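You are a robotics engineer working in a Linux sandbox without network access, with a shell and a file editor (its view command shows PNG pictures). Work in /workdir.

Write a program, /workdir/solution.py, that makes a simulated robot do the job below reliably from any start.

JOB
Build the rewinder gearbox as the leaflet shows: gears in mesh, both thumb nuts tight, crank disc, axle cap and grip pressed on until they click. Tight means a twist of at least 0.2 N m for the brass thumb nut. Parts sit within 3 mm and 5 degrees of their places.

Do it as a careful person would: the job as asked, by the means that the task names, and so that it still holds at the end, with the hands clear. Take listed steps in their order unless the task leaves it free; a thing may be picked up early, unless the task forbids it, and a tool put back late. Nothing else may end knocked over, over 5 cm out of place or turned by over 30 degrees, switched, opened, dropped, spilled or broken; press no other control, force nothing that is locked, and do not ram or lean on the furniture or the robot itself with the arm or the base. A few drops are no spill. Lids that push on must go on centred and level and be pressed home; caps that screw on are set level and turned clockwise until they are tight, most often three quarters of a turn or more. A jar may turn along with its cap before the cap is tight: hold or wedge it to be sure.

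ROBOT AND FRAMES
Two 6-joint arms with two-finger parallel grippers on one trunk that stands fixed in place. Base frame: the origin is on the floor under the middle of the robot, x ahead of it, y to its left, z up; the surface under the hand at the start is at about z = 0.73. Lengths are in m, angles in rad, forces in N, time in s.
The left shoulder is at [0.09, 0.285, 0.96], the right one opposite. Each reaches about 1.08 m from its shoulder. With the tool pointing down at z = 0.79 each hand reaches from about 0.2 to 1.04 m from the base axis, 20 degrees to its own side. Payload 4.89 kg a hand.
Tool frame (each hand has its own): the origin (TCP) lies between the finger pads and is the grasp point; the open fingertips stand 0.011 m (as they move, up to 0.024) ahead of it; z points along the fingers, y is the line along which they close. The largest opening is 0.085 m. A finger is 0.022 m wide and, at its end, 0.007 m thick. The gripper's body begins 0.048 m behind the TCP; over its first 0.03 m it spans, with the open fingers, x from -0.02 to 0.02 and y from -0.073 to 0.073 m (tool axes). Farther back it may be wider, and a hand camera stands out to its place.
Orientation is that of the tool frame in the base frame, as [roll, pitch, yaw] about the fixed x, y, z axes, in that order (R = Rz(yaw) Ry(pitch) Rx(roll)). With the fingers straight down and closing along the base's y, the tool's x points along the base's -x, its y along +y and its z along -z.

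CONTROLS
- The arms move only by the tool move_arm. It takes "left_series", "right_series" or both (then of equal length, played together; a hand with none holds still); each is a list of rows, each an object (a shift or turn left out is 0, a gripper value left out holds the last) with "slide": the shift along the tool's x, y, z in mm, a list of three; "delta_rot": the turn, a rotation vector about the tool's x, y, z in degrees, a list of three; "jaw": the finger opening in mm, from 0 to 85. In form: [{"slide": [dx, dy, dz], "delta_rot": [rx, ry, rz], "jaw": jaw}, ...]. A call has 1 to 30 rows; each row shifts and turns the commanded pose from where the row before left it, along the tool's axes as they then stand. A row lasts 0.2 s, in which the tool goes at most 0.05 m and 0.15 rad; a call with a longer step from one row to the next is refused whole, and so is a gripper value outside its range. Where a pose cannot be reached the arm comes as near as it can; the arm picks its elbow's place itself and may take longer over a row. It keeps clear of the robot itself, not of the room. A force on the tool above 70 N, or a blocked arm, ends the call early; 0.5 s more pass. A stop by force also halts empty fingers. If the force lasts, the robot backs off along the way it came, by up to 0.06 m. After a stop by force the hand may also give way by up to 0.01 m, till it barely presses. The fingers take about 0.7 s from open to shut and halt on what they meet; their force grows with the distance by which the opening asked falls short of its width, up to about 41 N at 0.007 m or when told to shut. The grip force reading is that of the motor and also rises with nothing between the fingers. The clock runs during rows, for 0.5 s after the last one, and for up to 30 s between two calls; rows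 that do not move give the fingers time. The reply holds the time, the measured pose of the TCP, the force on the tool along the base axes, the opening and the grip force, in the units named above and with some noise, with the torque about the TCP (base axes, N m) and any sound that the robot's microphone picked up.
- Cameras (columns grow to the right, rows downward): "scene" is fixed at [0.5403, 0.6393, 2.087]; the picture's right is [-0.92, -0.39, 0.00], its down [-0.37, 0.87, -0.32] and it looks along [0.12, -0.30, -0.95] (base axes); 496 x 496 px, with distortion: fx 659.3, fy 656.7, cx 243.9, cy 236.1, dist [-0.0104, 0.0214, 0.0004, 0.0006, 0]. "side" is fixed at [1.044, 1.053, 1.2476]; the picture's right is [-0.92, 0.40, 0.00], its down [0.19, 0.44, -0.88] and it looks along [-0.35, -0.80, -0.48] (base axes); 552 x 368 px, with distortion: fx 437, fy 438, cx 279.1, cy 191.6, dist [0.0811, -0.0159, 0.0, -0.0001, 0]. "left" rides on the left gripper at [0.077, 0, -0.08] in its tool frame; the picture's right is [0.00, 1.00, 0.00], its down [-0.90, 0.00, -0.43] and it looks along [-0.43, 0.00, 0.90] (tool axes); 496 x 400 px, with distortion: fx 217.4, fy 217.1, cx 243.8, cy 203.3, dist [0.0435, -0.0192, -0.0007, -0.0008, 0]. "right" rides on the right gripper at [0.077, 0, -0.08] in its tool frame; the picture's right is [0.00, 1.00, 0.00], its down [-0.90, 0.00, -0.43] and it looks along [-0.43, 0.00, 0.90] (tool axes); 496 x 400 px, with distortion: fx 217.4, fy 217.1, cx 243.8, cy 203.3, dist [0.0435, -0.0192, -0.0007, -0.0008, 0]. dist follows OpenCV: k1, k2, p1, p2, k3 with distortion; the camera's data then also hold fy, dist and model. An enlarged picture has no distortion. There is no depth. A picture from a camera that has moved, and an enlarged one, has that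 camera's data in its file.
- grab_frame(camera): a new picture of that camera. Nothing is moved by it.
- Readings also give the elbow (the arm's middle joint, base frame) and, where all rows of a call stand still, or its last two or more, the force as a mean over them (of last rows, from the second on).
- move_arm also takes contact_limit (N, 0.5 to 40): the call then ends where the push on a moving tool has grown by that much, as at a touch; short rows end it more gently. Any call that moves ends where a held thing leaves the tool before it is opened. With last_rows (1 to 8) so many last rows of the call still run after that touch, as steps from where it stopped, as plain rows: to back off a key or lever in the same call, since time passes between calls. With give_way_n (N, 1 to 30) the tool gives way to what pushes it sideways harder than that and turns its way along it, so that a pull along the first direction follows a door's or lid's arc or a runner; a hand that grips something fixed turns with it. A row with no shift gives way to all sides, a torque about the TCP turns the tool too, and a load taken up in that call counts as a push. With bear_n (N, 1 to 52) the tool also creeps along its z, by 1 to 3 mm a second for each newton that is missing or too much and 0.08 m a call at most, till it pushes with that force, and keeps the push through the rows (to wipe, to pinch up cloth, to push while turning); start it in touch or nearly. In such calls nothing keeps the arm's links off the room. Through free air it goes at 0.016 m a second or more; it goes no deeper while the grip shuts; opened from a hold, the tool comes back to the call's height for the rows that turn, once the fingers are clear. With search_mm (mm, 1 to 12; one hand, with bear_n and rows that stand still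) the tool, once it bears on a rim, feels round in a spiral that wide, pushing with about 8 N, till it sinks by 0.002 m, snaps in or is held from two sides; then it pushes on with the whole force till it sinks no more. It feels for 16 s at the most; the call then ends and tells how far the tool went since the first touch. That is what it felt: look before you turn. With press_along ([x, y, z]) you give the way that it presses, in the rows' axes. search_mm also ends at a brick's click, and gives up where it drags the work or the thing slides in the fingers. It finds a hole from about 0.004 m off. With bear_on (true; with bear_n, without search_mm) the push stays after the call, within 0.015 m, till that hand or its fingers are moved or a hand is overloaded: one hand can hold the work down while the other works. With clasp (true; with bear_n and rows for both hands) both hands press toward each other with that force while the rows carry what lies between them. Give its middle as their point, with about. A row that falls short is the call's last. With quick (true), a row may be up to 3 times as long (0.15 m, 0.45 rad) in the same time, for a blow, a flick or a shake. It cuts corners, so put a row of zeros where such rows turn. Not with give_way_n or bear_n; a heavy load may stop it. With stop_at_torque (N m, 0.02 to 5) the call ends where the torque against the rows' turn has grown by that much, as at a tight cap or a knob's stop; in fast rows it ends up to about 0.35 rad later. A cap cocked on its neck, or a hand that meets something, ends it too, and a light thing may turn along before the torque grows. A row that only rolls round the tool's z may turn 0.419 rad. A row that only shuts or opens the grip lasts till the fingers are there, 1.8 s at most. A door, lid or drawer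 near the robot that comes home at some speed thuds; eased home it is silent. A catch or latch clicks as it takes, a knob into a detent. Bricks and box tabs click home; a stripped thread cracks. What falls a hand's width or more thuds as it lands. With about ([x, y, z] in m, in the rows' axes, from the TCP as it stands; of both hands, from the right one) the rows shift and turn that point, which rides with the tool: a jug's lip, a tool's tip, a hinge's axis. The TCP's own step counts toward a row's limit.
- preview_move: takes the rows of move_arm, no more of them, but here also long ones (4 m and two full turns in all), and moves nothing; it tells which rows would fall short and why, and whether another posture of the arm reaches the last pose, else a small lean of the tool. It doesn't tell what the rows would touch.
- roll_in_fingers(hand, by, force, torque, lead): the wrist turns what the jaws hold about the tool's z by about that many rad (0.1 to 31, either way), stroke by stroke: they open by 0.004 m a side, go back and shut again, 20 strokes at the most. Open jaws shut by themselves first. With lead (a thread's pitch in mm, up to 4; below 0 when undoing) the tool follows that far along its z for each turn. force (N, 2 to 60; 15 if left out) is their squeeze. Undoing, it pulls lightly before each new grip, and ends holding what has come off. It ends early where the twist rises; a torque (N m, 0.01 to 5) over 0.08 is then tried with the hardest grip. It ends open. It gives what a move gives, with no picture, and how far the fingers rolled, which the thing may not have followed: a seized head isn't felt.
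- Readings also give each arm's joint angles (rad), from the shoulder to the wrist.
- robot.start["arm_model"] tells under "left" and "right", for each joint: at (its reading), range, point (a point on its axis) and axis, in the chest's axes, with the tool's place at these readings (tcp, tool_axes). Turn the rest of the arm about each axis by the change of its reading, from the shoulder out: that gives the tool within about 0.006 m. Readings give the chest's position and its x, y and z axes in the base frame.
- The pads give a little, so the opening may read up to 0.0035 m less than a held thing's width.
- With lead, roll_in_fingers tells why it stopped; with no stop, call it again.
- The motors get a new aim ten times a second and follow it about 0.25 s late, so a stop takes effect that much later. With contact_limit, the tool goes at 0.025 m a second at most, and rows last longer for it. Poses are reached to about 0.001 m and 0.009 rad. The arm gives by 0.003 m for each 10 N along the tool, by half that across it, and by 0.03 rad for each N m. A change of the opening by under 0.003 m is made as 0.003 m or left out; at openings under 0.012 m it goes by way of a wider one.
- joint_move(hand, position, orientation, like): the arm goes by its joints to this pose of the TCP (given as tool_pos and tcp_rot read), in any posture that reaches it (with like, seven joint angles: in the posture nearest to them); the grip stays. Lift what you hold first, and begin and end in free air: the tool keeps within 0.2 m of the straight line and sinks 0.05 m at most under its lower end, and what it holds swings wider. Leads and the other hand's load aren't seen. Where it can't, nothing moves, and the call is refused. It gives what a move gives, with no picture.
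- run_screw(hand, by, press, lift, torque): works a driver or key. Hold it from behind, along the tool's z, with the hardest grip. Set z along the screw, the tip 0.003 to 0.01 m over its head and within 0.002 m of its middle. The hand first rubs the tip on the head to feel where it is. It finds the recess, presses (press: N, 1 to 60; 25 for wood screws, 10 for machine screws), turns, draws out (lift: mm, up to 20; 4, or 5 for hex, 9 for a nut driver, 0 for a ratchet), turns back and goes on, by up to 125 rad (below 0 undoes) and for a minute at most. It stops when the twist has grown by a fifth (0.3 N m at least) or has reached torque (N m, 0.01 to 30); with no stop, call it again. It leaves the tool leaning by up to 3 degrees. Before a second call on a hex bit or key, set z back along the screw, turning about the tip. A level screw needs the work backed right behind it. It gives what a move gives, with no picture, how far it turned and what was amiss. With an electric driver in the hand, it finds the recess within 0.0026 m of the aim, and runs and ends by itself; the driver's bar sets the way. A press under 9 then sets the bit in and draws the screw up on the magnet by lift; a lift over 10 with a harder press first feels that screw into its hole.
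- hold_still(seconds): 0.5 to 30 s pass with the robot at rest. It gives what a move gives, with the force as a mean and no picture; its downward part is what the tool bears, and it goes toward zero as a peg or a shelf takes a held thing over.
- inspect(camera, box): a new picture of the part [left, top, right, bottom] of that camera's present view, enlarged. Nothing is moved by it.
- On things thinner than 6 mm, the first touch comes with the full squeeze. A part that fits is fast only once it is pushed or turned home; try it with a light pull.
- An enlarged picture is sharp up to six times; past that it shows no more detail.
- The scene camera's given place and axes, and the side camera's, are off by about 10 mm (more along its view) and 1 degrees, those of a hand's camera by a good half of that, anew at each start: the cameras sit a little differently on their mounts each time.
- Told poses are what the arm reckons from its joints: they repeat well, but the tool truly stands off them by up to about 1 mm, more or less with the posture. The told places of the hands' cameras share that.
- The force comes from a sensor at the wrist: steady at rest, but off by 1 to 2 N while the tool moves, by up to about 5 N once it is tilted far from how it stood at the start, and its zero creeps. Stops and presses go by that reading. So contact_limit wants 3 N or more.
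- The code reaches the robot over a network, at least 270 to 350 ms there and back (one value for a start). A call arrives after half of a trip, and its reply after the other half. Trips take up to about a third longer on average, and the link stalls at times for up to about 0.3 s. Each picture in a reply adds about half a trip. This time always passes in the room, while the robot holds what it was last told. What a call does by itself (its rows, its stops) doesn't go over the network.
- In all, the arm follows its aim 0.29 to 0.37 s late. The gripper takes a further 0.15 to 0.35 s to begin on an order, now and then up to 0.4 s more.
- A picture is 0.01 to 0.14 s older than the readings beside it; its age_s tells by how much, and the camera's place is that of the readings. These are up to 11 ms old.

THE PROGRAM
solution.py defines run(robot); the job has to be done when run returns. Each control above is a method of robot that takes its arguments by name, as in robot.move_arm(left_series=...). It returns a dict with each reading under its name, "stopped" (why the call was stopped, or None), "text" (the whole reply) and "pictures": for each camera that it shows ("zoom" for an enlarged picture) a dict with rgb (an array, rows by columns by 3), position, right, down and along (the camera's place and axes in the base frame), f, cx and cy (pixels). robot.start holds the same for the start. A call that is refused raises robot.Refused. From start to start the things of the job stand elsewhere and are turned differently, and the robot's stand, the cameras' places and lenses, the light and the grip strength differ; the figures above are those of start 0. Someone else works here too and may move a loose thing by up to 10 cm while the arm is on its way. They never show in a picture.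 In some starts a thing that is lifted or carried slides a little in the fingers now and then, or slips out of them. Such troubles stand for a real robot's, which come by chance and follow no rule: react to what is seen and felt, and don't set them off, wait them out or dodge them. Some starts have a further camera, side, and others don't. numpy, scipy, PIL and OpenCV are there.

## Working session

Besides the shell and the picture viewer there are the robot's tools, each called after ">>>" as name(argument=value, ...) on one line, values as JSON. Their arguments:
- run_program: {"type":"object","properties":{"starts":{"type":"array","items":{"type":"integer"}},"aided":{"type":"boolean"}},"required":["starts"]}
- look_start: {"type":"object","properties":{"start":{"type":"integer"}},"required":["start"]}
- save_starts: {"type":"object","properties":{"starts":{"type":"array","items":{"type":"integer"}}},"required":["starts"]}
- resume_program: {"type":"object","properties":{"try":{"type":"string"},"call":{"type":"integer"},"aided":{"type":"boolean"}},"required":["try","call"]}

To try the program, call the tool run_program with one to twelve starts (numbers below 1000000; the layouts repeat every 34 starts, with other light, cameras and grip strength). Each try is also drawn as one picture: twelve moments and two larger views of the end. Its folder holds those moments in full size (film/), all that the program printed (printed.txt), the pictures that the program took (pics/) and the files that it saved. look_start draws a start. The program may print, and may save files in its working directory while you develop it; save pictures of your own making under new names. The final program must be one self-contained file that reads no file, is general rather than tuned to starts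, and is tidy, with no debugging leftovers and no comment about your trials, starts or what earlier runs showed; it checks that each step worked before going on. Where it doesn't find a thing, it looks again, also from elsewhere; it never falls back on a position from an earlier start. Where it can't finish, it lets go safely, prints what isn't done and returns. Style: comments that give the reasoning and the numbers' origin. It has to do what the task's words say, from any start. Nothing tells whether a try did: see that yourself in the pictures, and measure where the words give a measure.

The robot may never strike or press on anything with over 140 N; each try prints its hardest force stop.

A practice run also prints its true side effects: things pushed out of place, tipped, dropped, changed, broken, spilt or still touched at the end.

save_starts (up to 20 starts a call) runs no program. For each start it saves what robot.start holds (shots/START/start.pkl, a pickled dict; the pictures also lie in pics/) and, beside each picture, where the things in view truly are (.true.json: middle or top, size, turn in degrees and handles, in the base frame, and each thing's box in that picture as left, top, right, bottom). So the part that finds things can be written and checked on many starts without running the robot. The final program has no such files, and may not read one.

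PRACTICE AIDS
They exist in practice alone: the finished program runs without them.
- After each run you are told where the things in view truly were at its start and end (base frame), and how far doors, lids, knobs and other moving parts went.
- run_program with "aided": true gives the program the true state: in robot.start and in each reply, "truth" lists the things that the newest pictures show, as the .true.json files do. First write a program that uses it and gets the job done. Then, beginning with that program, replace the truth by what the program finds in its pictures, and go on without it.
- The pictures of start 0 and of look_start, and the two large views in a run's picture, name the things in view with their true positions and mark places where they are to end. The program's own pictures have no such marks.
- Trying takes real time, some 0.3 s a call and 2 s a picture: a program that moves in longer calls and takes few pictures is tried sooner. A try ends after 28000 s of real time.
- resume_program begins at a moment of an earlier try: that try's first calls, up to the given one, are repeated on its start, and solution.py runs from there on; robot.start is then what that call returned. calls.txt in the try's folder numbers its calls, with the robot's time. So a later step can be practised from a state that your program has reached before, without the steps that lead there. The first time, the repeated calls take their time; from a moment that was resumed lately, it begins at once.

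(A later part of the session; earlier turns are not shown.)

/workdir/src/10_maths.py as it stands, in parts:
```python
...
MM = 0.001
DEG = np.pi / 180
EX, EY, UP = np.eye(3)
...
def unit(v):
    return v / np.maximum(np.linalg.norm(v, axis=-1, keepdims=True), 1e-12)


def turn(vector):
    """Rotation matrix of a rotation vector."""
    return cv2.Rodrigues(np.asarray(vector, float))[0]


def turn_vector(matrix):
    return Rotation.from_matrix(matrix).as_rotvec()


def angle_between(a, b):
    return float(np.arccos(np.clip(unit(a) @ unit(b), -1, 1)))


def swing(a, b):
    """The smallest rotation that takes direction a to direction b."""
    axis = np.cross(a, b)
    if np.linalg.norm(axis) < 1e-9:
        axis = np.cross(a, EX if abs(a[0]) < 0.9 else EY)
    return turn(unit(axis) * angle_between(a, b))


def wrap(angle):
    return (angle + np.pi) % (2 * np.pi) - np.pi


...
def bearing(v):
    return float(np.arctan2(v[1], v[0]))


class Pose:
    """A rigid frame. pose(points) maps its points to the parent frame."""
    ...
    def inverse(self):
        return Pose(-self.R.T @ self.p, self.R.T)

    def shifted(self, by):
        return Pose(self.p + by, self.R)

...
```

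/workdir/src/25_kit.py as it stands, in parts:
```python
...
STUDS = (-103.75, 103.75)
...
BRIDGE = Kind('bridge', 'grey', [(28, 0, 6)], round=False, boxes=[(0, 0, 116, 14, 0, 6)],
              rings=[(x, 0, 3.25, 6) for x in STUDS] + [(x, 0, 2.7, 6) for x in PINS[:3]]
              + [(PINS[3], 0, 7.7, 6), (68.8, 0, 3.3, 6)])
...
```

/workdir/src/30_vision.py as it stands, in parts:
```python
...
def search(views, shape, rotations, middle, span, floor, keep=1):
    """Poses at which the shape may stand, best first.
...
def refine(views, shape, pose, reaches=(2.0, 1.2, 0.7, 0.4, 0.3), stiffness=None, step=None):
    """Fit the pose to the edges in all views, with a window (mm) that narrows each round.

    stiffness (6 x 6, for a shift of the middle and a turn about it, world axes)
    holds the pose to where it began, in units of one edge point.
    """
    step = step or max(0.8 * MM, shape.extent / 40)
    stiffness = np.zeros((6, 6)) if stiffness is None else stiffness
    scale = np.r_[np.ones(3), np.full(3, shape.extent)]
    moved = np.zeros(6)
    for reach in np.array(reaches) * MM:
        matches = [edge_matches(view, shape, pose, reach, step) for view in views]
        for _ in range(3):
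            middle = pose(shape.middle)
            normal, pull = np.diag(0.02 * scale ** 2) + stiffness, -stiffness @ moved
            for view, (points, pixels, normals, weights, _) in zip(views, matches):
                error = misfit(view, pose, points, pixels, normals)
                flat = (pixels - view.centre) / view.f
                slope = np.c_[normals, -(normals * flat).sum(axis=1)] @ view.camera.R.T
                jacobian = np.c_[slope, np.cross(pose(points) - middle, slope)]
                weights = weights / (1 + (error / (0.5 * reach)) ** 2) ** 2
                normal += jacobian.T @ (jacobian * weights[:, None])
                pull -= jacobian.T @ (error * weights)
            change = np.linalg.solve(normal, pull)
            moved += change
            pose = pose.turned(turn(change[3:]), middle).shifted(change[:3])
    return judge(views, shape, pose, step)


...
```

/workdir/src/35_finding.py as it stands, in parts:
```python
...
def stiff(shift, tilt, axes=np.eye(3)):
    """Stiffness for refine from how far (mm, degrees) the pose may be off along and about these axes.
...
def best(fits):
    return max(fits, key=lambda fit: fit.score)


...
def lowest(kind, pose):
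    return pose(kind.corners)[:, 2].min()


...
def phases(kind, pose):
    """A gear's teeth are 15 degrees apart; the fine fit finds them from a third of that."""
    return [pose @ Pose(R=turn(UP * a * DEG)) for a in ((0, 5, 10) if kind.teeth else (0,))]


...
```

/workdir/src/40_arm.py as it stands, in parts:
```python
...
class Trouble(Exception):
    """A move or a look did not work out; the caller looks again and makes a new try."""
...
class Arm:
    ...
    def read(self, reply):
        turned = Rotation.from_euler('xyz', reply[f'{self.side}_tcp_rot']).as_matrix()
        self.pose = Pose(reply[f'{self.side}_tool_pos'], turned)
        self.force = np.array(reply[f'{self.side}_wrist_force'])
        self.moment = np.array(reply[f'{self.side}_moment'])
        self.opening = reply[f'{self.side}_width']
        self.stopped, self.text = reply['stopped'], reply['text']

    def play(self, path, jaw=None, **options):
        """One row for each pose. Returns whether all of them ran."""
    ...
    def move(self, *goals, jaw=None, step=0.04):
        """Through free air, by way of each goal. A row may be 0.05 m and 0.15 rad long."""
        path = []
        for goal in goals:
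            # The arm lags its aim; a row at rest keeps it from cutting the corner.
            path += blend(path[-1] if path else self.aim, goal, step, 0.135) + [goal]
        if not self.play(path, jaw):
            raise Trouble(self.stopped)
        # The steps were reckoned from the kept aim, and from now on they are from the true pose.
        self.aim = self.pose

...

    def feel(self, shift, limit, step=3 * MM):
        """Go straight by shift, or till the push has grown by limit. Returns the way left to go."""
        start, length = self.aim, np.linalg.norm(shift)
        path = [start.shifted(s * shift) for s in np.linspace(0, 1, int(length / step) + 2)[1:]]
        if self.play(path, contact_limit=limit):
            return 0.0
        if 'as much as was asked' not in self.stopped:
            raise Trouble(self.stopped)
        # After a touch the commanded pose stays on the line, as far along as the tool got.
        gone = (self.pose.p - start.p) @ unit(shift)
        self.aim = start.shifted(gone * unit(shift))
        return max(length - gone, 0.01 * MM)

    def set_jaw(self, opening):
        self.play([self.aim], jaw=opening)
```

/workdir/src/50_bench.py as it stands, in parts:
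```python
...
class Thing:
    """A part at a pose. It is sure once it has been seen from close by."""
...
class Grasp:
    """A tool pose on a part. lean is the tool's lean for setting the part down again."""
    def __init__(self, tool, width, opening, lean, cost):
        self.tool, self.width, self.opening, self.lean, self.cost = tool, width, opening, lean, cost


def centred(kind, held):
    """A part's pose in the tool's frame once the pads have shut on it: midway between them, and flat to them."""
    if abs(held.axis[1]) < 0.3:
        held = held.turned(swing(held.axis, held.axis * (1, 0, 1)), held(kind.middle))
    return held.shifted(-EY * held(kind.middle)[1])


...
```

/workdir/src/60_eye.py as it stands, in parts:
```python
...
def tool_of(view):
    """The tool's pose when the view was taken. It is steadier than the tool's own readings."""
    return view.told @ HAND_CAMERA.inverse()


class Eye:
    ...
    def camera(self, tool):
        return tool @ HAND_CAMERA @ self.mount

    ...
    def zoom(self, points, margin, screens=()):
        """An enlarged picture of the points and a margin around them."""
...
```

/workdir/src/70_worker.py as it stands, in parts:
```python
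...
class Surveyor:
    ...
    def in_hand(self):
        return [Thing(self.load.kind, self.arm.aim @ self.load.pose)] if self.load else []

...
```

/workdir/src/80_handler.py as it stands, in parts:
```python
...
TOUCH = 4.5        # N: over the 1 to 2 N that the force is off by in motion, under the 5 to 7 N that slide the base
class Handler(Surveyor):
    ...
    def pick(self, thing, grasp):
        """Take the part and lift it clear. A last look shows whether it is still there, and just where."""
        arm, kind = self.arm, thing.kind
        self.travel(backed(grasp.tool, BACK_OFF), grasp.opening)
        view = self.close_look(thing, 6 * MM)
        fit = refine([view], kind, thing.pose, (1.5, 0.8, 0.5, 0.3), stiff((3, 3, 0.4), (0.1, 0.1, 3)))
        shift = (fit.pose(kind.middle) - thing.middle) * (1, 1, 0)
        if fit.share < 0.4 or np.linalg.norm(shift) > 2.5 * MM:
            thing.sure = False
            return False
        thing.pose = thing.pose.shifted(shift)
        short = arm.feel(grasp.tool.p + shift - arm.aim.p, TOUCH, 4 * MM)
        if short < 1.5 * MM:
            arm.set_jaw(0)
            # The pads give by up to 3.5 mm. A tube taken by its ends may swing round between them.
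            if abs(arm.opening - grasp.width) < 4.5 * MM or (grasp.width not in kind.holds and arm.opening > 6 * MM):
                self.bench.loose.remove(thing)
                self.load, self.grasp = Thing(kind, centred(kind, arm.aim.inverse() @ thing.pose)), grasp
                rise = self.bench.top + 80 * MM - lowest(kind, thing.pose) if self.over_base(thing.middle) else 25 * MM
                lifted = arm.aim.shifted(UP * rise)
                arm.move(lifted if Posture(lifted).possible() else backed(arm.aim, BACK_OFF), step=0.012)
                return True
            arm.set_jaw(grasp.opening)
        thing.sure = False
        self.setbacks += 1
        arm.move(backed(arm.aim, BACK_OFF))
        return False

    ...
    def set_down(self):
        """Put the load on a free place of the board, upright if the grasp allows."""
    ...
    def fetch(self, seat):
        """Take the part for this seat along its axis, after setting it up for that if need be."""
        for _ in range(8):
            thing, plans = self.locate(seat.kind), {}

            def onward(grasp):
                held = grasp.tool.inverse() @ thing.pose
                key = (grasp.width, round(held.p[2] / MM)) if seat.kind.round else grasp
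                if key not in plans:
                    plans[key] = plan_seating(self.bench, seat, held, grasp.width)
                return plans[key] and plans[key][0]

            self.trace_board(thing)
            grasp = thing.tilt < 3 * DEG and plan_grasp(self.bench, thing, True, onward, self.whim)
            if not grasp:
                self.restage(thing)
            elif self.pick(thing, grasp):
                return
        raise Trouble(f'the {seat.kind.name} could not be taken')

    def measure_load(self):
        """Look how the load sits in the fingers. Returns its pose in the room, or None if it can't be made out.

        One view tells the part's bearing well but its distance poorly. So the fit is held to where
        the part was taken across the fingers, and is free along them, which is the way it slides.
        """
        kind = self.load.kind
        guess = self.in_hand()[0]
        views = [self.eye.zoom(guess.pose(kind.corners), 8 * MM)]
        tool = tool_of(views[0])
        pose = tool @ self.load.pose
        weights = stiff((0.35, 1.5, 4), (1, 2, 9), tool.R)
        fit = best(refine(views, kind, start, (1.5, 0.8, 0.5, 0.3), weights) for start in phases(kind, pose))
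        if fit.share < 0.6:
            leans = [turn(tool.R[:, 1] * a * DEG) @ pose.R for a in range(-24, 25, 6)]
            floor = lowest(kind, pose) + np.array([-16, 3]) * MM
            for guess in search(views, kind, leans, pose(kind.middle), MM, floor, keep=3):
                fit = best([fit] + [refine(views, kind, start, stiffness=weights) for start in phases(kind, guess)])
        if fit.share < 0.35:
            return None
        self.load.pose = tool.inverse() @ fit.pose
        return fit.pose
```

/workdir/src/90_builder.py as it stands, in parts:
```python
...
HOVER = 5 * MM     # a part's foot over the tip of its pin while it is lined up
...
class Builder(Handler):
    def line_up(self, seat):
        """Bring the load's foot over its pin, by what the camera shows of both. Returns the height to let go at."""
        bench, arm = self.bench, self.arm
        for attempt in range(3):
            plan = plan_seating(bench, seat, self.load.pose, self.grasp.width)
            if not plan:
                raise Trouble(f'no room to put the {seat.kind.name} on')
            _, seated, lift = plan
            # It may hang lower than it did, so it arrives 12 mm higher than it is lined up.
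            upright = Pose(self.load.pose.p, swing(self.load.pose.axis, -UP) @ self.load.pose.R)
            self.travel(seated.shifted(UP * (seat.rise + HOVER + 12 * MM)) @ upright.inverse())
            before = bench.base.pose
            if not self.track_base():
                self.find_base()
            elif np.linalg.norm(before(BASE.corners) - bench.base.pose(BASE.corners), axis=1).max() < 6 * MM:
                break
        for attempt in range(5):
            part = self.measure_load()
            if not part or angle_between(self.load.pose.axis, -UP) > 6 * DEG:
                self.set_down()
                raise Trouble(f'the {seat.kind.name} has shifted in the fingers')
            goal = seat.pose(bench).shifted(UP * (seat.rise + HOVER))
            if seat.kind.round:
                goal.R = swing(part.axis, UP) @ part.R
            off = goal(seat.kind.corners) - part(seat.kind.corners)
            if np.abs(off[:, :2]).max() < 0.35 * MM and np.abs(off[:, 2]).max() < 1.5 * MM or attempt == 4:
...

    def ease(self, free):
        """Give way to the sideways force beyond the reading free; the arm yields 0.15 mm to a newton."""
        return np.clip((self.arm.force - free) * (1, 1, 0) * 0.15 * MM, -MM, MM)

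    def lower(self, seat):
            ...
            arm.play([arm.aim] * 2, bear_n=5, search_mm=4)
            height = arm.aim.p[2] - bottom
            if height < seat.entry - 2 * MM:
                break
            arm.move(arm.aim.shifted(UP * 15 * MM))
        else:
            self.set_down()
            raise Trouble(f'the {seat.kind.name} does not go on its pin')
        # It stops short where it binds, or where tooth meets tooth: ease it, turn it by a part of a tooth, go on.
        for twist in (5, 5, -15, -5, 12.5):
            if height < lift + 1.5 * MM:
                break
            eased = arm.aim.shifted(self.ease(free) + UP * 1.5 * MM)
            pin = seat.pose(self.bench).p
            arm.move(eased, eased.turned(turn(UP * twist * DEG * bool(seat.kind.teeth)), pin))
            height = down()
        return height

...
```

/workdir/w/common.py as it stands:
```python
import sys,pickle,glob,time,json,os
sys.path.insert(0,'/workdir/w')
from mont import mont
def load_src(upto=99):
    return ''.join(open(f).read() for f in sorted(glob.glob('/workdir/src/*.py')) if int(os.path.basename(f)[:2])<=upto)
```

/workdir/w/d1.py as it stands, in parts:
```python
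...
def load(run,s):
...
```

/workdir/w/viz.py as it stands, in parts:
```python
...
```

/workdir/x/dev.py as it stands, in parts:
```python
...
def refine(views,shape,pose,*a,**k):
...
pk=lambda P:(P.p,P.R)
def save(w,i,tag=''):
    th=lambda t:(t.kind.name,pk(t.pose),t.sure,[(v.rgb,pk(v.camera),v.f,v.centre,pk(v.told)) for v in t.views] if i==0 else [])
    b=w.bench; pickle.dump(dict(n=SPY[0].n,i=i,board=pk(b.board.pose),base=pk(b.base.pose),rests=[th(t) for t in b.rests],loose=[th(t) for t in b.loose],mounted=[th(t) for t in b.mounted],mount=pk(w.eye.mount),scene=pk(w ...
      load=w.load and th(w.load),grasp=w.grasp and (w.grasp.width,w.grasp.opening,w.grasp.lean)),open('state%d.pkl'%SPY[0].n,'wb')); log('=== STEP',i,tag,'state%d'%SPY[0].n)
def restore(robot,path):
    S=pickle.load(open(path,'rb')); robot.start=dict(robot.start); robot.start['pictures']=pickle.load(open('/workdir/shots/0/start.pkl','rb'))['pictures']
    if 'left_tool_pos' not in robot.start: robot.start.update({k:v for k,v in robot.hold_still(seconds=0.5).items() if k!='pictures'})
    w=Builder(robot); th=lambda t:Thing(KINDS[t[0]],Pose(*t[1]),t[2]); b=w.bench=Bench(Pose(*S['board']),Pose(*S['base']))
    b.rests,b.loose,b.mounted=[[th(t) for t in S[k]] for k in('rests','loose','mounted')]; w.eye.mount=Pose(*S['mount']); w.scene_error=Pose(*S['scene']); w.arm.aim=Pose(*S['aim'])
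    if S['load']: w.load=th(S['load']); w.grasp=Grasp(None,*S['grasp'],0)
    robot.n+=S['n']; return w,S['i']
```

```bash
cd /workdir && cat > w/ed.py <<'EOF'
def sub(path, old, new):
    path='/workdir/'+path
    s=open(path).read(); assert s.count(old)==1,(path,old[:60],s.count(old)); open(path,'w').write(s.replace(old,new))
def between(path, start, end, new):
    path='/workdir/'+path
    s=open(path).read(); assert s.count(start)==1,(path,start,s.count(start)); i=s.index(start); j=s.index(end,i+1) if end else len(s)
    open(path,'w').write(s[:i]+new+s[j:])
EOF
PYTHONPATH=w python3 - <<'EOF'
from ed import *
between('src/40_arm.py', "        # The steps were reckoned from", "    def feel", '''        # The arm is good to 1 mm and 0.009 rad. What the readings differ by beyond
        # that is an error of the kept aim; below it, it is mostly the joints' play.
        off, askew = self.pose.p - self.aim.p, turn_vector(self.pose.R @ self.aim.R.T)
        miss = max(np.linalg.norm(off) / (1.3 * MM), np.linalg.norm(askew) / 0.012)
        share = 1.0 if miss > 1 else 0.25
        self.aim = Pose(self.aim.p + share * off, turn(share * askew) @ self.aim.R)
        return miss

    def go(self, *goals, **how):
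        """Like move, but makes sure that the last goal is reached."""
        if self.move(*goals, **how) > 1 and self.move(goals[-1], **how) > 1 and self.move(goals[-1], **how) > 2.5:
            raise Trouble('the arm does not get there')

''')
sub('src/80_handler.py', """        if short < 1.5 * MM:
            arm.set_jaw(0)
""", """        if short < 1.5 * MM:
            grasp.held = centred(kind, arm.pose.inverse() @ thing.pose)
            arm.set_jaw(0)
""")
sub('src/80_handler.py', "Thing(kind, centred(kind, arm.aim.inverse() @ thing.pose)), grasp", "Thing(kind, grasp.held), grasp")
between('src/80_handler.py', "    def measure_load", None, '''    def measure_load(self):
        """Look how the load sits in the fingers. Returns its pose in the room, or None if it can't be made out.

        One view tells the part's bearing well but its distance poorly. So the fit is held to where
        the part was taken across the fingers, and is free along them, which is the way it slides.
        """
        kind = self.load.kind
        views = [self.eye.zoom(self.in_hand()[0].pose(kind.corners), 8 * MM)]
        tool = tool_of(views[0])
        taken = tool @ self.grasp.held
        weights = stiff((0.35, 1.5, 4), (1, 2, 9), tool.R)
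        fit = best(refine(views, kind, start, (1.5, 0.8, 0.5, 0.3), weights) for start in phases(kind, taken))
        if fit.share < 0.6:
            leans = [turn(tool.R[:, 1] * a * DEG) @ taken.R for a in range(-24, 25, 6)]
            floor = lowest(kind, taken) + np.array([-16, 3]) * MM
            for guess in search(views, kind, leans, taken(kind.middle), MM, floor, keep=3):
                fit = best([fit] + [refine(views, kind, start, stiffness=weights) for start in phases(kind, guess)])
        if fit.share < 0.35:
            return None
        # Unless it has clearly slid, it is at the point of the line of sight nearest to where it was taken.
        pose, moved = fit.pose, fit.pose(kind.middle) - taken(kind.middle)
        if np.linalg.norm(moved) < 1.8 * MM:
            sight = unit(pose(kind.middle) - views[0].camera.p)
            pose = pose.shifted(-sight * (sight @ moved))
        self.load.pose = tool.inverse() @ pose
        return pose
''')
sub('src/50_bench.py', """        self.tool, self.width, self.opening, self.lean, self.cost = tool, width, opening, lean, cost
""", """        self.tool, self.width, self.opening, self.lean, self.cost = tool, width, opening, lean, cost
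        self.held = None          # the part's pose in the tool's frame as the pads shut on it
""")
between('src/90_builder.py', "        for attempt in range(5):\n            part", "    def ease", '''        for attempt in range(4):
            part = self.measure_load()
            if not part or angle_between(self.load.pose.axis, -UP) > 6 * DEG:
                self.set_down()
                raise Trouble(f'the {seat.kind.name} has shifted in the fingers')
            goal = seat.pose(bench).shifted(UP * (seat.rise + HOVER))
            # One view tells a lean to about a degree; less than that is left alone.
            righted = swing(part.axis, UP) if angle_between(part.axis, UP) > 1.5 * DEG else np.eye(3)
            spin = 0 if seat.kind.round else wrap(bearing(goal.R[:, 0]) - bearing(part.R[:, 0]))
            goal.R = turn(UP * spin) @ righted @ part.R
            holes = np.outer(STUDS if seat.kind is BRIDGE else [0], EX) * MM
            off = np.linalg.norm((goal(holes) - part(holes))[:, :2], axis=1).max()
            if attempt == 3 or attempt and off < (0.3 + 0.1 * attempt) * MM:
                return lift, part.p[2] - seat.pose(bench).p[2]
            arm.move(goal @ part.inverse() @ arm.aim, step=0.008)

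''')
between('src/90_builder.py', "        for attempt in range(3):\n            lift, height = self.line_up", "        # It stops short", '''        for _ in range(2):
            lift, height = self.line_up(seat)
            free, bottom = arm.force, arm.aim.p[2] - height

            def down():
                arm.feel(UP * min(bottom + lift - 0.5 * MM - arm.aim.p[2], -0.5 * MM), TOUCH, 2 * MM)
                return arm.aim.p[2] - bottom

            height = down()
            if height > seat.entry - 3 * MM:
                arm.play([arm.aim] * 2, bear_n=5, search_mm=4)
                height = arm.aim.p[2] - bottom
            if height < seat.entry - 2.5 * MM:
                break
            arm.move(arm.aim.shifted(UP * 15 * MM))
        else:
            self.set_down()
            raise Trouble(f'the {seat.kind.name} does not go on its pin')
''')
sub('src/90_builder.py', "if height < lift + 1.5 * MM:", "if height < lift + 2.5 * MM:")
sub('x/dev.py', "w.grasp.lean)),", "w.grasp.lean),held=w.grasp and pk(w.grasp.held)),")
sub('x/dev.py', "w.grasp=Grasp(None,*S['grasp'],0)", "w.grasp=Grasp(None,*S['grasp'],0); w.grasp.held=Pose(*S['held'])")
sub('src/90_builder.py', "        for _ in range(8):\n            try:", "        for _ in range(3):\n            try:")
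EOF
python3 w/mk.py 90 x/dev.py x/r1.py; cat w/d1.py | head -30; time python3 w/d1.py 3 2>&1 | tail -18
```

```text
from common import *
exec(load_src(70)); exec(open('w/viz.py').read())
KI=[BASE,RED,SHORT,YELLOW,MEDIUM,GREEN,TALL,BLUE,PILLAR,PILLAR,BRIDGE,NUT,NUT,DISC,CAP,GRIP]; BY={k.name:k for k in KI}
def load(run,s):
    log,board,base,mount=pickle.load(open(f'runs/{run}_start{s}/log.pkl','rb')); T=json.load(open(f'shots/{s%34}/pics/000_scene.true.json'))['things']
    b=Bench(Pose(*board),Pose(*base)); out=[]
    for name,pose,vs in log:
        th=Thing(BY[name],Pose(*pose)); views=[]
        for rgb,cam,f,c,told in vs:
            v=View(rgb,Pose(*cam),f,c,Pose(*told)); v.screens=[(hand_shape(85),tool_of(v)),(BOARD,b.board.pose),(BASE,b.base.pose)]; views.append(v)
        out.append((th,views))
    return b,T,out
if __name__=='__main__':
  for a in sys.argv[1:]:
    run,s=a.split(':'); s=int(s); b,T,L=load(run,s); ims=[]; o=[]
    for th,views in L:
        t0=time.time(); k,f=identify(views,family(th.kind),th.middle,20*MM,(b.table-0.003,b.top+0.011),lambda k,p:b.gaps(p(k.skin)).min()>-0.0045)
        d=[np.linalg.norm(f.pose(k.middle)-t['centre']) for t in T]; j=int(np.argmin(d)); tl=angle_between(f.pose.axis,UP)/DEG
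        tt=T[j]['tilt']; tt=min(tt,180-tt) if k.reversible else tt
        bad=KI[j] is not k or abs(tl-tt)>3 or (d[j]>0.002 and tt<3)
        o.append('%s%s %.2f/%.2f z%.1f %.0fs%s'%('!!' if bad else '',k.name[:4],f.share,f.colour,f.pose(k.corners)[:,2].min()*1e3-730,time.time()-t0,' d%.1f t%.0f/%d'%(d[j]*1e3,tl,tt) if bad or tt>2 else ''))
        ims+=[overlay(v,[(k,f.pose)],2,crop=200) for v in views]
    print(s,' | '.join(o),flush=True); mont(ims,8,1,f'w/id{s}.png')
Traceback (most recent call last):
  File "/workdir/w/d1.py", line 15, in <module>
    run,s=a.split(':'); s=int(s); b,T,L=load(run,s); ims=[]; o=[]
    ^^^^^
ValueError: not enough values to unpack (expected 2, got 1)
real	0m0.619s
user	0m0.561s
sys	0m0.139s
```

```bash
cd /workdir && time python3 w/d1.py 009:3 2>&1 | tail -5
```

```text
3 !!brid 0.63/0.79 z19.3 1s d2.1 t0/0 | thum 0.76/0.94 z12.1 4s | !!grip 0.48/0.89 z10.6 4s d2.9 t74/90 | !!cran 0.54/0.97 z11.1 8s d2.1 t0/0 | thum 0.56/0.96 z10.7 4s | yell 0.57/0.98 z11.6 4s | !!pill 0.50/0.64 z9.8 2s d2.6 t0/0 | !!tall 0.54/0.46 z10.4 11s d1.4 t4/0 | shor 0.52/0.56 z-0.9 11s | medi 0.52/0.43 z-0.6 10s | blue 0.39/0.95 z0.9 4s d1.6 t20/20 | gree 0.37/0.89 z11.1 4s | red  0.40/0.98 z1.6 4s d0.9 t20/20 | pill 0.40/0.78 z-0.7 2s | axle 0.48/1.00 z-0.8 7s d0.7 t91/90
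real	1m19.272s
user	1m19.014s
sys	0m0.215s
```

>>> run_program(starts=[0,6,13,25])

```text
start 0: the program ran to its end; ended at 1281 s after 633 calls; force stops 0; side effects: none; picture: runs/012_start0/film.png
truly, at the start (base frame, m): gearbox base middle [0.801, 0.26, 0.777], turned -135.0 degrees; train gear middle [0.868, 0.616, 0.748], turned 15.0 degrees; short gear spacer middle [0.906, 0.497, 0.746], turned 178.0 degrees; train gear middle [0.944, 0.284, 0.755], turned 76.0 degrees; medium gear spacer middle [0.682, 0.446, 0.739], turned 109.0 degrees; train gear middle [0.967, 0.565, 0.75], turned 115.0 degrees; tall gear spacer middle [0.738, 0.508, 0.743], turned -7.0 degrees; train gear middle [0.806, 0.532, 0.75], turned 125.0 degrees; gearbox pillar middle [0.867, 0.225, 0.761], turned 96.0 degrees; gearbox pillar middle [0.726, -0.013, 0.749], turned 159.0 degrees; gearbox bridge middle [0.709, 0.33, 0.754], turned -135.0 degrees; brass thumb nut middle [0.59, 0.384, 0.737], turned -44.0 degrees; brass thumb nut middle [0.489, 0.112, 0.748], turned 8.0 degrees; crank disc middle [0.641, 0.009, 0.756], turned -64.0 degrees; axle cap middle [0.52, 0.163, 0.749], turned 117.0 degrees; crank grip middle [0.572, 0.065, 0.748], turned 13.0 degrees
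truly, at the end (base frame, m): gearbox base middle [0.801, 0.26, 0.777], turned -135.0 degrees; train gear middle [0.838, 0.296, 0.769], turned 30.0 degrees; short gear spacer middle [0.814, 0.272, 0.755], turned -148.0 degrees; train gear middle [0.814, 0.272, 0.773], turned 156.0 degrees; medium gear spacer middle [0.789, 0.248, 0.76], turned 143.0 degrees; train gear middle [0.789, 0.248, 0.777], turned 147.0 degrees; tall gear spacer middle [0.765, 0.223, 0.764], turned 23.0 degrees; train gear middle [0.765, 0.223, 0.791], turned 140.0 degrees; gearbox pillar middle [0.875, 0.333, 0.769], turned 142.0 degrees; gearbox pillar middle [0.726, -0.013, 0.749], turned 159.0 degrees; gearbox bridge middle [0.709, 0.33, 0.754], turned -135.0 degrees; brass thumb nut middle [0.59, 0.384, 0.737], turned -44.0 degrees; brass thumb nut middle [0.489, 0.112, 0.748], turned 8.0 degrees; crank disc middle [0.641, 0.009, 0.756], turned -64.0 degrees; axle cap middle [0.52, 0.163, 0.749], turned 117.0 degrees; crank grip middle [0.573, 0.065, 0.749], turned 13.0 degrees
Trouble('the pillar is not mounted')
steps 8 ['pick yellow gear', 'pick yellow gear', 'pick yellow gear', 'pick yellow gear', 'the pillar was not found', 'the pillar was not found', 'the pillar was not found']

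start 6: the program ran to its end; ended at 763 s after 383 calls; force stops 0; side effects: none; picture: runs/012_start6/film.png
truly, at the start (base frame, m): gearbox base middle [0.73, 0.33, 0.777], turned -135.0 degrees; train gear middle [0.946, 0.44, 0.76], turned -12.0 degrees; short gear spacer middle [0.776, 0.537, 0.746], turned 14.0 degrees; train gear middle [0.89, 0.369, 0.755], turned -148.0 degrees; medium gear spacer middle [0.763, 0.65, 0.739], turned 47.0 degrees; train gear middle [0.903, 0.599, 0.75], turned -25.0 degrees; tall gear spacer middle [0.787, 0.622, 0.755], turned 19.0 degrees; train gear middle [0.655, 0.547, 0.743], turned 89.0 degrees; gearbox pillar middle [0.828, 0.257, 0.761], turned 154.0 degrees; gearbox pillar middle [0.622, 0.07, 0.761], turned -113.0 degrees; gearbox bridge middle [0.639, 0.401, 0.754], turned -135.0 degrees; brass thumb nut middle [0.602, 0.206, 0.748], turned -99.0 degrees; brass thumb nut middle [0.513, 0.086, 0.748], turned -13.0 degrees; crank disc middle [0.411, 0.235, 0.756], turned -66.0 degrees; axle cap middle [0.463, 0.114, 0.749], turned -139.0 degrees; crank grip middle [0.486, 0.247, 0.748], turned -157.0 degrees
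truly, at the end (base frame, m): gearbox base middle [0.73, 0.33, 0.777], turned -135.0 degrees; train gear middle [0.767, 0.367, 0.769], turned 20.0 degrees; short gear spacer middle [0.742, 0.342, 0.755], turned 43.0 degrees; train gear middle [0.742, 0.343, 0.773], turned -139.0 degrees; medium gear spacer middle [0.718, 0.318, 0.76], turned 140.0 degrees; train gear middle [0.718, 0.318, 0.777], turned 5.0 degrees; tall gear spacer middle [0.693, 0.293, 0.764], turned 32.0 degrees; train gear middle [0.693, 0.293, 0.791], turned 105.0 degrees; gearbox pillar middle [0.656, 0.256, 0.769], turned -131.0 degrees; gearbox pillar middle [0.803, 0.404, 0.769], turned -53.0 degrees; gearbox bridge middle [0.73, 0.331, 0.791], turned -135.0 degrees; brass thumb nut middle [0.602, 0.206, 0.748], turned -99.0 degrees; brass thumb nut middle [0.513, 0.086, 0.748], turned -13.0 degrees; crank disc middle [0.411, 0.236, 0.756], turned -66.0 degrees; axle cap middle [0.463, 0.114, 0.749], turned -139.0 degrees; crank grip middle [0.487, 0.246, 0.749], turned -70.0 degrees
steps 10 ['pick yellow gear']

start 13: the program ran to its end; ended at 791 s after 380 calls; force stops 0; side effects: none; picture: runs/012_start13/film.png
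truly, at the start (base frame, m): gearbox base middle [0.837, 0.224, 0.777], turned -135.0 degrees; train gear middle [1.053, 0.494, 0.76], turned 160.0 degrees; short gear spacer middle [0.768, 0.376, 0.746], turned -61.0 degrees; train gear middle [0.921, 0.176, 0.755], turned -76.0 degrees; medium gear spacer middle [0.853, 0.47, 0.751], turned -92.0 degrees; train gear middle [0.989, 0.552, 0.75], turned -55.0 degrees; tall gear spacer middle [0.939, 0.445, 0.755], turned 94.0 degrees; train gear middle [0.876, 0.398, 0.755], turned 154.0 degrees; gearbox pillar middle [0.851, 0.098, 0.761], turned 153.0 degrees; gearbox pillar middle [0.727, 0.008, 0.761], turned -135.0 degrees; gearbox bridge middle [0.745, 0.295, 0.754], turned -135.0 degrees; brass thumb nut middle [0.628, 0.313, 0.737], turned -76.0 degrees; brass thumb nut middle [0.642, -0.045, 0.748], turned 89.0 degrees; crank disc middle [0.518, 0.064, 0.756], turned 124.0 degrees; axle cap middle [0.547, 0.129, 0.749], turned -26.0 degrees; crank grip middle [0.633, 0.123, 0.748], turned 83.0 degrees
truly, at the end (base frame, m): gearbox base middle [0.834, 0.227, 0.777], turned -134.0 degrees; train gear middle [0.87, 0.264, 0.769], turned -78.0 degrees; short gear spacer middle [0.846, 0.24, 0.755], turned 34.0 degrees; train gear middle [0.846, 0.239, 0.773], turned -35.0 degrees; medium gear spacer middle [0.822, 0.214, 0.76], turned -51.0 degrees; train gear middle [0.822, 0.215, 0.777], turned -29.0 degrees; tall gear spacer middle [0.798, 0.189, 0.764], turned 124.0 degrees; train gear middle [0.798, 0.19, 0.791], turned -175.0 degrees; gearbox pillar middle [0.761, 0.152, 0.769], turned -146.0 degrees; gearbox pillar middle [0.906, 0.301, 0.769], turned -75.0 degrees; gearbox bridge middle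 [0.834, 0.227, 0.791], turned -134.0 degrees; brass thumb nut middle [0.628, 0.313, 0.737], turned -76.0 degrees; brass thumb nut middle [0.642, -0.045, 0.748], turned 89.0 degrees; crank disc middle [0.518, 0.064, 0.756], turned 124.0 degrees; axle cap middle [0.588, 0.096, 0.749], turned -35.0 degrees; crank grip middle [0.634, 0.123, 0.749], turned 0.0 degrees
steps 10 ['pick yellow gear']

start 25: the program ran to its end; ended at 1025 s after 435 calls; force stops 0; side effects: none; picture: runs/012_start25/film.png
truly, at the start (base frame, m): gearbox base middle [0.801, 0.26, 0.777], turned -135.0 degrees; train gear middle [1.066, 0.46, 0.76], turned 139.0 degrees; short gear spacer middle [0.86, 0.445, 0.746], turned 19.0 degrees; train gear middle [1.015, 0.341, 0.755], turned -51.0 degrees; medium gear spacer middle [0.89, 0.382, 0.751], turned 164.0 degrees; train gear middle [0.981, 0.443, 0.75], turned -59.0 degrees; tall gear spacer middle [0.836, 0.393, 0.755], turned 153.0 degrees; train gear middle [0.867, 0.532, 0.755], turned 35.0 degrees; gearbox pillar middle [0.92, 0.202, 0.761], turned -41.0 degrees; gearbox pillar middle [0.707, -0.011, 0.761], turned -100.0 degrees; gearbox bridge middle [0.709, 0.33, 0.754], turned -135.0 degrees; brass thumb nut middle [0.651, 0.342, 0.748], turned 30.0 degrees; brass thumb nut middle [0.549, 0.162, 0.748], turned 136.0 degrees; crank disc middle [0.541, 0.037, 0.756], turned 61.0 degrees; axle cap middle [0.491, 0.119, 0.749], turned 106.0 degrees; crank grip middle [0.572, -0.023, 0.736], turned -153.0 degrees
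truly, at the end (base frame, m): gearbox base middle [0.801, 0.259, 0.777], turned -135.0 degrees; train gear middle [0.838, 0.296, 0.769], turned -101.0 degrees; short gear spacer middle [0.813, 0.272, 0.755], turned 54.0 degrees; train gear middle [1.118, 0.559, 0.743], turned 43.0 degrees; medium gear spacer middle [0.89, 0.382, 0.751], turned 164.0 degrees; train gear middle [0.995, 0.506, 0.751], turned -60.0 degrees; tall gear spacer middle [0.836, 0.393, 0.755], turned 153.0 degrees; train gear middle [0.867, 0.532, 0.756], turned 35.0 degrees; gearbox pillar middle [0.92, 0.202, 0.761], turned -41.0 degrees; gearbox pillar middle [0.707, -0.011, 0.761], turned -100.0 degrees; gearbox bridge middle [0.709, 0.33, 0.754], turned -135.0 degrees; brass thumb nut middle [0.651, 0.342, 0.748], turned 30.0 degrees; brass thumb nut middle [0.549, 0.162, 0.748], turned 136.0 degrees; crank disc middle [0.541, 0.038, 0.756], turned 61.0 degrees; axle cap middle [0.491, 0.119, 0.749], turned 106.0 degrees; crank grip middle [0.572, -0.023, 0.736], turned -153.0 degrees
Trouble('the yellow gear is not mounted')
steps 2 ['pick yellow gear', 'pick yellow gear', 'pick yellow gear', 'pick yellow gear', 'pick yellow gear', 'pick yellow gear', 'pick yellow gear', 'pick yellow gear', 'the yellow gear could not be taken', 'pick yellow gear', 'pick yellow gear', 'pick yellow gear', 'pick yellow gear', 'pick yellow gear', 'pick yellow gear', 'pick yellow gear', 'pick yellow gear', 'the yellow gear could not be taken', 'pick yellow gear', 'pick yellow gear', 'pick yellow gear', 'pick yellow gear', 'the yellow gear was not found']
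```

```bash
cd /workdir && grep -v examine runs/012_start13/log.txt | cut -c1-210 | sed -n 1,140p
```

```text
44 70s survey [836.17 224.29 741.72] [ 4.82  0.57 -1.87] [-0.41  0.17  0.25]
106 251s === STEP 0 red gear state106
109 266s   feel 40.1 left 0.0 dF [-0.9  0.2 -0.1]
111 270s pick red gear True 0.63 shift [ 0.34 -0.48  0.19] tilt 22 lean 23 w 11.8/11.5 [10.39  0.   43.33]
114 283s   feel 26.5 left 0.0 dF [-1.3  0.   0.9]
116 286s set down [706.95  88.81 759.74] tilt 0
124 305s   feel 39.8 left 0.0 dF [-0.2 -0.2  0.8]
126 309s pick red gear True 0.67 shift [-0.16  0.16  0.26] tilt 0 lean 0 w 11.8/11.9 [ 0.28  0.   42.48]
131 316s   base True 0.80 3 [0.11 0.14 0.07] [-0.02 -0.02  0.03]
132 316s   load 0.61 [-0.26 -0.1  42.21] axis [ 0.71 -0.06] at [-52.    -0.26  72.44] 
134 320s   load 0.61 [-0.24 -0.11 42.22] axis [ 0.68 -0.08] at [-52.13  -0.18  60.45] 
136 322s   load 0.60 [-0.24 -0.11 42.21] axis [ 0.65 -0.07] at [-51.57   0.66  59.45] 
138 324s   load 0.60 [-0.23 -0.11 42.21] axis [ 0.64 -0.07] at [-51.2   -0.67  60.44] 
139 326s   feel 51.9 left 46.1 dF [ 0.1 -0.6 -0.3]
140 351s    ~ move_arm {'bear_n': 5, 'search_mm': 4} stopped in row 2 (left hand): it sank and bears again, or is held from two sides; the commanded pose is now the measured one ['the left tool went since the f
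140 351s lower red gear 1.2
146 357s   base True 0.49 3 [-0.03 -3.15  0.4 ] [-0.04  0.02  0.5 ]
147 357s seat red gear True 0.58/0.98 [-0.1  -0.32  0.47] tilt 0.3
147 357s === STEP 1 short spacer state147
150 368s   feel 40.0 left 0.0 dF [-0.6 -0.5  0. ]
152 372s pick short spacer True 0.89 shift [ 0.42 -0.4  -0.  ] tilt 0 lean 0 w 14.0/14.0 [ 0.65  0.   25.77]
156 376s   base True 0.76 3 [-1.    1.04 -0.1 ] [-0.04  0.03  0.43]
157 376s   load 0.61 [ 0.09 -0.26 25.33] axis [-0.1   0.02] at [-16.92  -0.4   72.64] 
159 380s   load 0.66 [ 0.07 -0.24 25.31] axis [-0.1   0.05] at [-17.12  -0.05  60.14] 
160 386s   feel 43.6 left 0.0 dF [-0.5 -0.5 -0.6]
160 386s lower short spacer 7.5
165 394s   base True 0.56 2 [ 0.61 -0.58 -0.19] [-0.12 -0.09  0.2 ]
166 394s seat short spacer True 0.94/0.37 [-0.07 -0.16  0.25] tilt 0.1
166 394s === STEP 2 yellow gear state166
169 402s   feel 39.9 left 1.9 dF [0.6 0.1 1.2]
170 404s pick yellow gear False 0.67 shift [ 0.1  -0.06  0.31] tilt 0 lean 0 w 11.8/22.4 None
177 422s   feel 40.1 left 0.0 dF [-0.5 -0.3  2.7]
179 426s pick yellow gear True 0.68 shift [ 0.   -0.25  0.26] tilt 0 lean 0 w 11.8/11.9 [ 0.28  0.   39.25]
183 429s   base True 0.78 3 [0.05 0.42 0.02] [-0.02 -0.02 -0.2 ]
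184 429s   load 0.61 [ 0.5  -0.03 39.34] axis [-0.25 -0.06] at [-17.06  -1.01  72.64] 
186 433s   load 0.60 [ 0.53 -0.02 39.35] axis [-0.33 -0.05] at [-17.82   0.07  60.04] 
188 435s   load 0.60 [ 0.53 -0.01 39.35] axis [-0.32 -0.07] at [-17.26  -0.38  59.94] 
189 438s   feel 42.4 left 38.3 dF [-0.1 -0.2 -0.5]
190 458s    ~ move_arm {'bear_n': 5, 'search_mm': 4} None ['the left tool went since the first touch: [-0.0009, 0.0006, -0.0004]']
192 462s   feel 9.5 left 2.9 dF [-0.2 -0.3  0.2]
192 462s lower yellow gear 2.4
198 468s   base True 0.65 3 [-0.08 -1.31  0.29] [-0.01 -0.03  0.24]
199 468s seat yellow gear True 0.62/0.99 [-0.19 -0.06 -0.26] tilt 0.6
199 468s === STEP 3 medium spacer state199
203 479s   feel 39.9 left 0.0 dF [ 0.5 -0.5  0.8]
205 483s pick medium spacer True 0.77 shift [ 0.63 -0.33  0.02] tilt 0 lean 0 w 14.0/14.0 [ 0.53  0.   25.38]
209 488s   base True 0.77 3 [-0.52  0.33 -0.53] [-0.04 -0.01 -0.08]
210 488s   load 0.67 [-0.34 -0.21 24.84] axis [1.61 0.12] at [16.69 -0.86 72.53] 
212 491s   load 0.68 [-0.36 -0.22 24.82] axis [1.52 0.06] at [16.76  0.34 59.87] 
214 494s   load 0.63 [ 0.17 -0.2  25.04] axis [-0.09  0.1 ] at [17.91 -0.51 59.76] 
216 496s   load 0.66 [-0.32 -0.21 24.84] axis [1.43 0.08] at [16.69  0.26 61.1 ] 
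217 501s   feel 34.6 left 0.0 dF [ 0.  -0.2  0.4]
217 501s lower medium spacer 17.5
222 509s   base True 0.60 2 [ 0.97 -0.77  0.97] [-0.08 -0.03  0.1 ]
223 509s seat medium spacer True 0.95/0.26 [ 0.09  0.16 -0.37] tilt 0.2
223 509s === STEP 4 green gear state223
226 519s   feel 39.9 left 0.0 dF [-0.1  1.2  0.6]
228 523s pick green gear True 0.64 shift [-0.21 -0.02  0.22] tilt 8 lean 7 w 20.5/22.7 [ 2.8  -0.   35.01]
232 537s   feel 26.5 left 2.3 dF [0.2 0.3 0.8]
234 541s set down [706.16  87.56 750.3 ] tilt 0
241 556s   feel 40.0 left 0.0 dF [-0.1 -0.2  0.5]
243 560s pick green gear True 0.61 shift [-0.05  0.02  0.19] tilt 0 lean 0 w 20.5/22.7 [ 0.75  0.   34.01]
247 564s   base True 0.73 3 [-0.48  1.01 -1.04] [-0.01 -0.03 -0.13]
248 564s   load 0.66 [ 0.28 -0.08 33.61] axis [-0.33 -0.24] at [17.58 -0.83 73.92] 
250 568s   load 0.67 [ 0.29 -0.11 33.62] axis [-0.35 -0.12] at [16.62 -0.34 59.71] 
252 570s   load 0.67 [ 0.29 -0.08 33.62] axis [-0.39 -0.17] at [17.01  0.51 59.8 ] 
254 572s   load 0.68 [ 0.29 -0.11 33.61] axis [-0.36 -0.1 ] at [18.04  0.01 61.11] 
255 577s   feel 34.6 left 0.0 dF [-0.1  0.3  3.5]
255 577s lower green gear -0.5
261 584s   base True 0.68 3 [ 0.02 -0.52  1.26] [-0.02 -0.04  0.03]
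262 584s seat green gear True 0.57/0.95 [ 0.04 -0.01 -0.19] tilt 0.3
262 584s === STEP 5 tall spacer state262
265 594s   feel 40.1 left 0.0 dF [0.2 0.8 1. ]
267 598s pick tall spacer True 0.79 shift [ 0.42 -0.28 -0.01] tilt 0 lean 0 w 14.0/13.6 [-0.28 -0.   35.59]
271 601s   base True 0.74 3 [-0.4   0.42 -0.6 ] [-0.03  0.06  0.01]
272 601s   load 0.75 [-0.73 -0.07 35.43] axis [ 1.   -0.23] at [51.82 -2.03 88.01] 
274 605s   load 0.76 [-0.7  -0.09 35.45] axis [ 1.02 -0.23] at [51.79  0.42 75.1 ] 
276 607s   load 0.77 [-0.72 -0.09 35.43] axis [ 1.04 -0.24] at [51.84  0.34 75.12] 
277 610s   feel 50.6 left 44.8 dF [-0.3 -1.2  0.2]
278 618s    ~ move_arm {'bear_n': 5, 'search_mm': 4} stopped in row 2 (left hand): it sank and bears again, or is held from two sides; the commanded pose is now the measured one ['the left tool went since the f
278 618s lower tall spacer 13.7
284 626s   base True 0.52 3 [ 0.31 -0.71 -0.06] [-0.08 -0.    0.22]
285 626s seat tall spacer True 0.87/0.21 [ 0.06  0.14 -0.54] tilt 0.3
285 626s === STEP 6 blue gear state285
288 636s   feel 40.0 left 0.0 dF [0.  1.2 0.4]
290 640s pick blue gear True 0.66 shift [ 0.31 -0.08  0.34] tilt 0 lean 0 w 11.0/14.7 [-0.22 -0.   37.72]
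294 644s   base True 0.71 3 [-0.49  0.75 -0.17] [-0.01  0.04 -0.24]
295 644s   load 0.64 [-0.8  -0.17 37.34] axis [ 0.24 -0.03] at [51.6  -0.96 86.46] 
297 648s   load 0.63 [-0.79 -0.15 37.36] axis [ 0.25 -0.09] at [51.75  0.93 75.13] 
299 650s   load 0.63 [-0.8  -0.18 37.33] axis [ 0.16 -0.01] at [51.89 -0.55 75.48] 
301 652s   load 0.63 [-0.76 -0.18 37.35] axis [ 0.12 -0.04] at [51.94 -0.55 75.45] 
302 658s   feel 40.0 left 0.0 dF [0.2 0.5 2.9]
302 658s lower blue gear -0.5
308 664s   base True 0.64 3 [ 0.43 -0.51  0.33] [-0.04  0.01  0.07]
309 664s seat blue gear True 0.63/0.99 [-0.07  0.   -0.56] tilt 0.5
309 664s === STEP 7 pillar state309
312 675s   feel 39.9 left 0.0 dF [-1.8  0.7  0.1]
314 678s pick pillar True 0.76 shift [ 0.23 -0.23 -0.12] tilt 0 lean 0 w 16.0/16.1 [ 0.05 -0.   46.31]
317 683s   base True 0.74 2 [-0.1   0.22 -0.45] [-0.02 -0.03 -0.09]
318 683s   load 0.77 [-0.18 -0.46 46.29] axis [0.49 0.52] at [-103.52   -0.58   78.9 ] 
320 687s   load 0.76 [-0.18 -0.45 46.29] axis [0.48 0.48] at [-104.27    0.15   66.89] 
322 689s   load 0.77 [-0.18 -0.44 46.29] axis [0.48 0.47] at [-102.85    0.46   67.19] 
324 690s   load 0.77 [-0.17 -0.43 46.3 ] axis [0.48 0.46] at [-104.52   -0.33   66.81] 
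325 698s   feel 59.3 left 2.4 dF [ 0.6  0.2 -0.4]
325 698s lower pillar 1.9
329 706s   base True 0.52 1 [ 1.12 -0.97 -0.09] [-0.04  0.01  0.01]
330 706s seat pillar True 0.73/0.92 [-0.05 -0.11  0.58] tilt 0.2
330 706s === STEP 8 pillar state330
333 714s   feel 40.0 left 0.0 dF [-0.4 -0.7  0.1]
335 718s pick pillar True 0.79 shift [ 0.25 -0.   -0.11] tilt 0 lean 0 w 16.0/15.7 [ 0.15  0.   47.63]
339 722s   base True 0.79 3 [-1.11  1.25  0.31] [-0.03  0.02 -0.01]
340 722s   load 0.68 [-0.79 -0.32 47.16] axis [0.88 0.31] at [103.81  -1.7   79.27] 
342 726s   load 0.70 [-0.81 -0.34 47.15] axis [0.91 0.32] at [103.97   0.46  67.08] 
344 727s   load 0.70 [-0.81 -0.34 47.15] axis [0.91 0.32] at [103.28  -0.31  67.11] 
346 729s   load 0.72 [-0.81 -0.33 47.15] axis [0.92 0.31] at [104.85   0.01  67.25] 
347 732s   feel 59.7 left 52.7 dF [-0.5 -0.8  0. ]
348 745s    ~ move_arm {'bear_n': 5, 'search_mm': 4} stopped in row 2 (left hand): it sank and bears again, or is held from two sides; the commanded pose is now the measured one ['the left tool went since the f
348 745s lower pillar 0.8
354 752s   base True 0.71 3 [ 0.63 -0.8   0.13] [ 0.02 -0.04 -0.24]
355 752s seat pillar True 0.81/0.92 [ 0.01  0.06 -0.92] tilt 0.1
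355 752s === STEP 9 bridge state355
358 761s   feel 40.0 left 0.0 dF [-0.6 -0.4  0.8]
360 765s pick bridge True 0.84 shift [ 0.45 -0.1   0.19] tilt 0 lean 0 w 28.0/28.0 [-0.25  0.   20.15]
365 770s   base True 0.80 3 [-0.3   0.16 -0.49] [0.   0.01 0.07]
366 770s   load 0.74 [-0.25 -0.36 22.41] axis [-0.18 -0.03] at [ 0.14  0.29 84.86] yaw 0.12
368 774s   load 0.77 [-0.28 -0.35 22.4 ] axis [-0.2  0. ] at [-0.25 -0.59 75.48] yaw 0.09
370 776s   load 0.75 [-0.28 -0.34 22.38] axis [-0.23 -0.02] at [-0.32  0.57 74.91] yaw 0.10
372 778s   load 0.76 [-0.26 -0.35 22.37] axis [-0.26 -0.01] at [-0.43  0.57 74.71] yaw 0.10
373 782s   feel 29.2 left 0.0 dF [ 0.7 -0.8  0.1]
373 782s lower bridge -0.5
379 788s   base True 0.64 3 [ 0.11 -0.26  0.57] [-0.04  0.04  0.04]
380 788s seat bridge True 0.87/0.65 [-0.02 -0.06 -0.47] tilt 0.5
380 788s === STEP 10  state380
```

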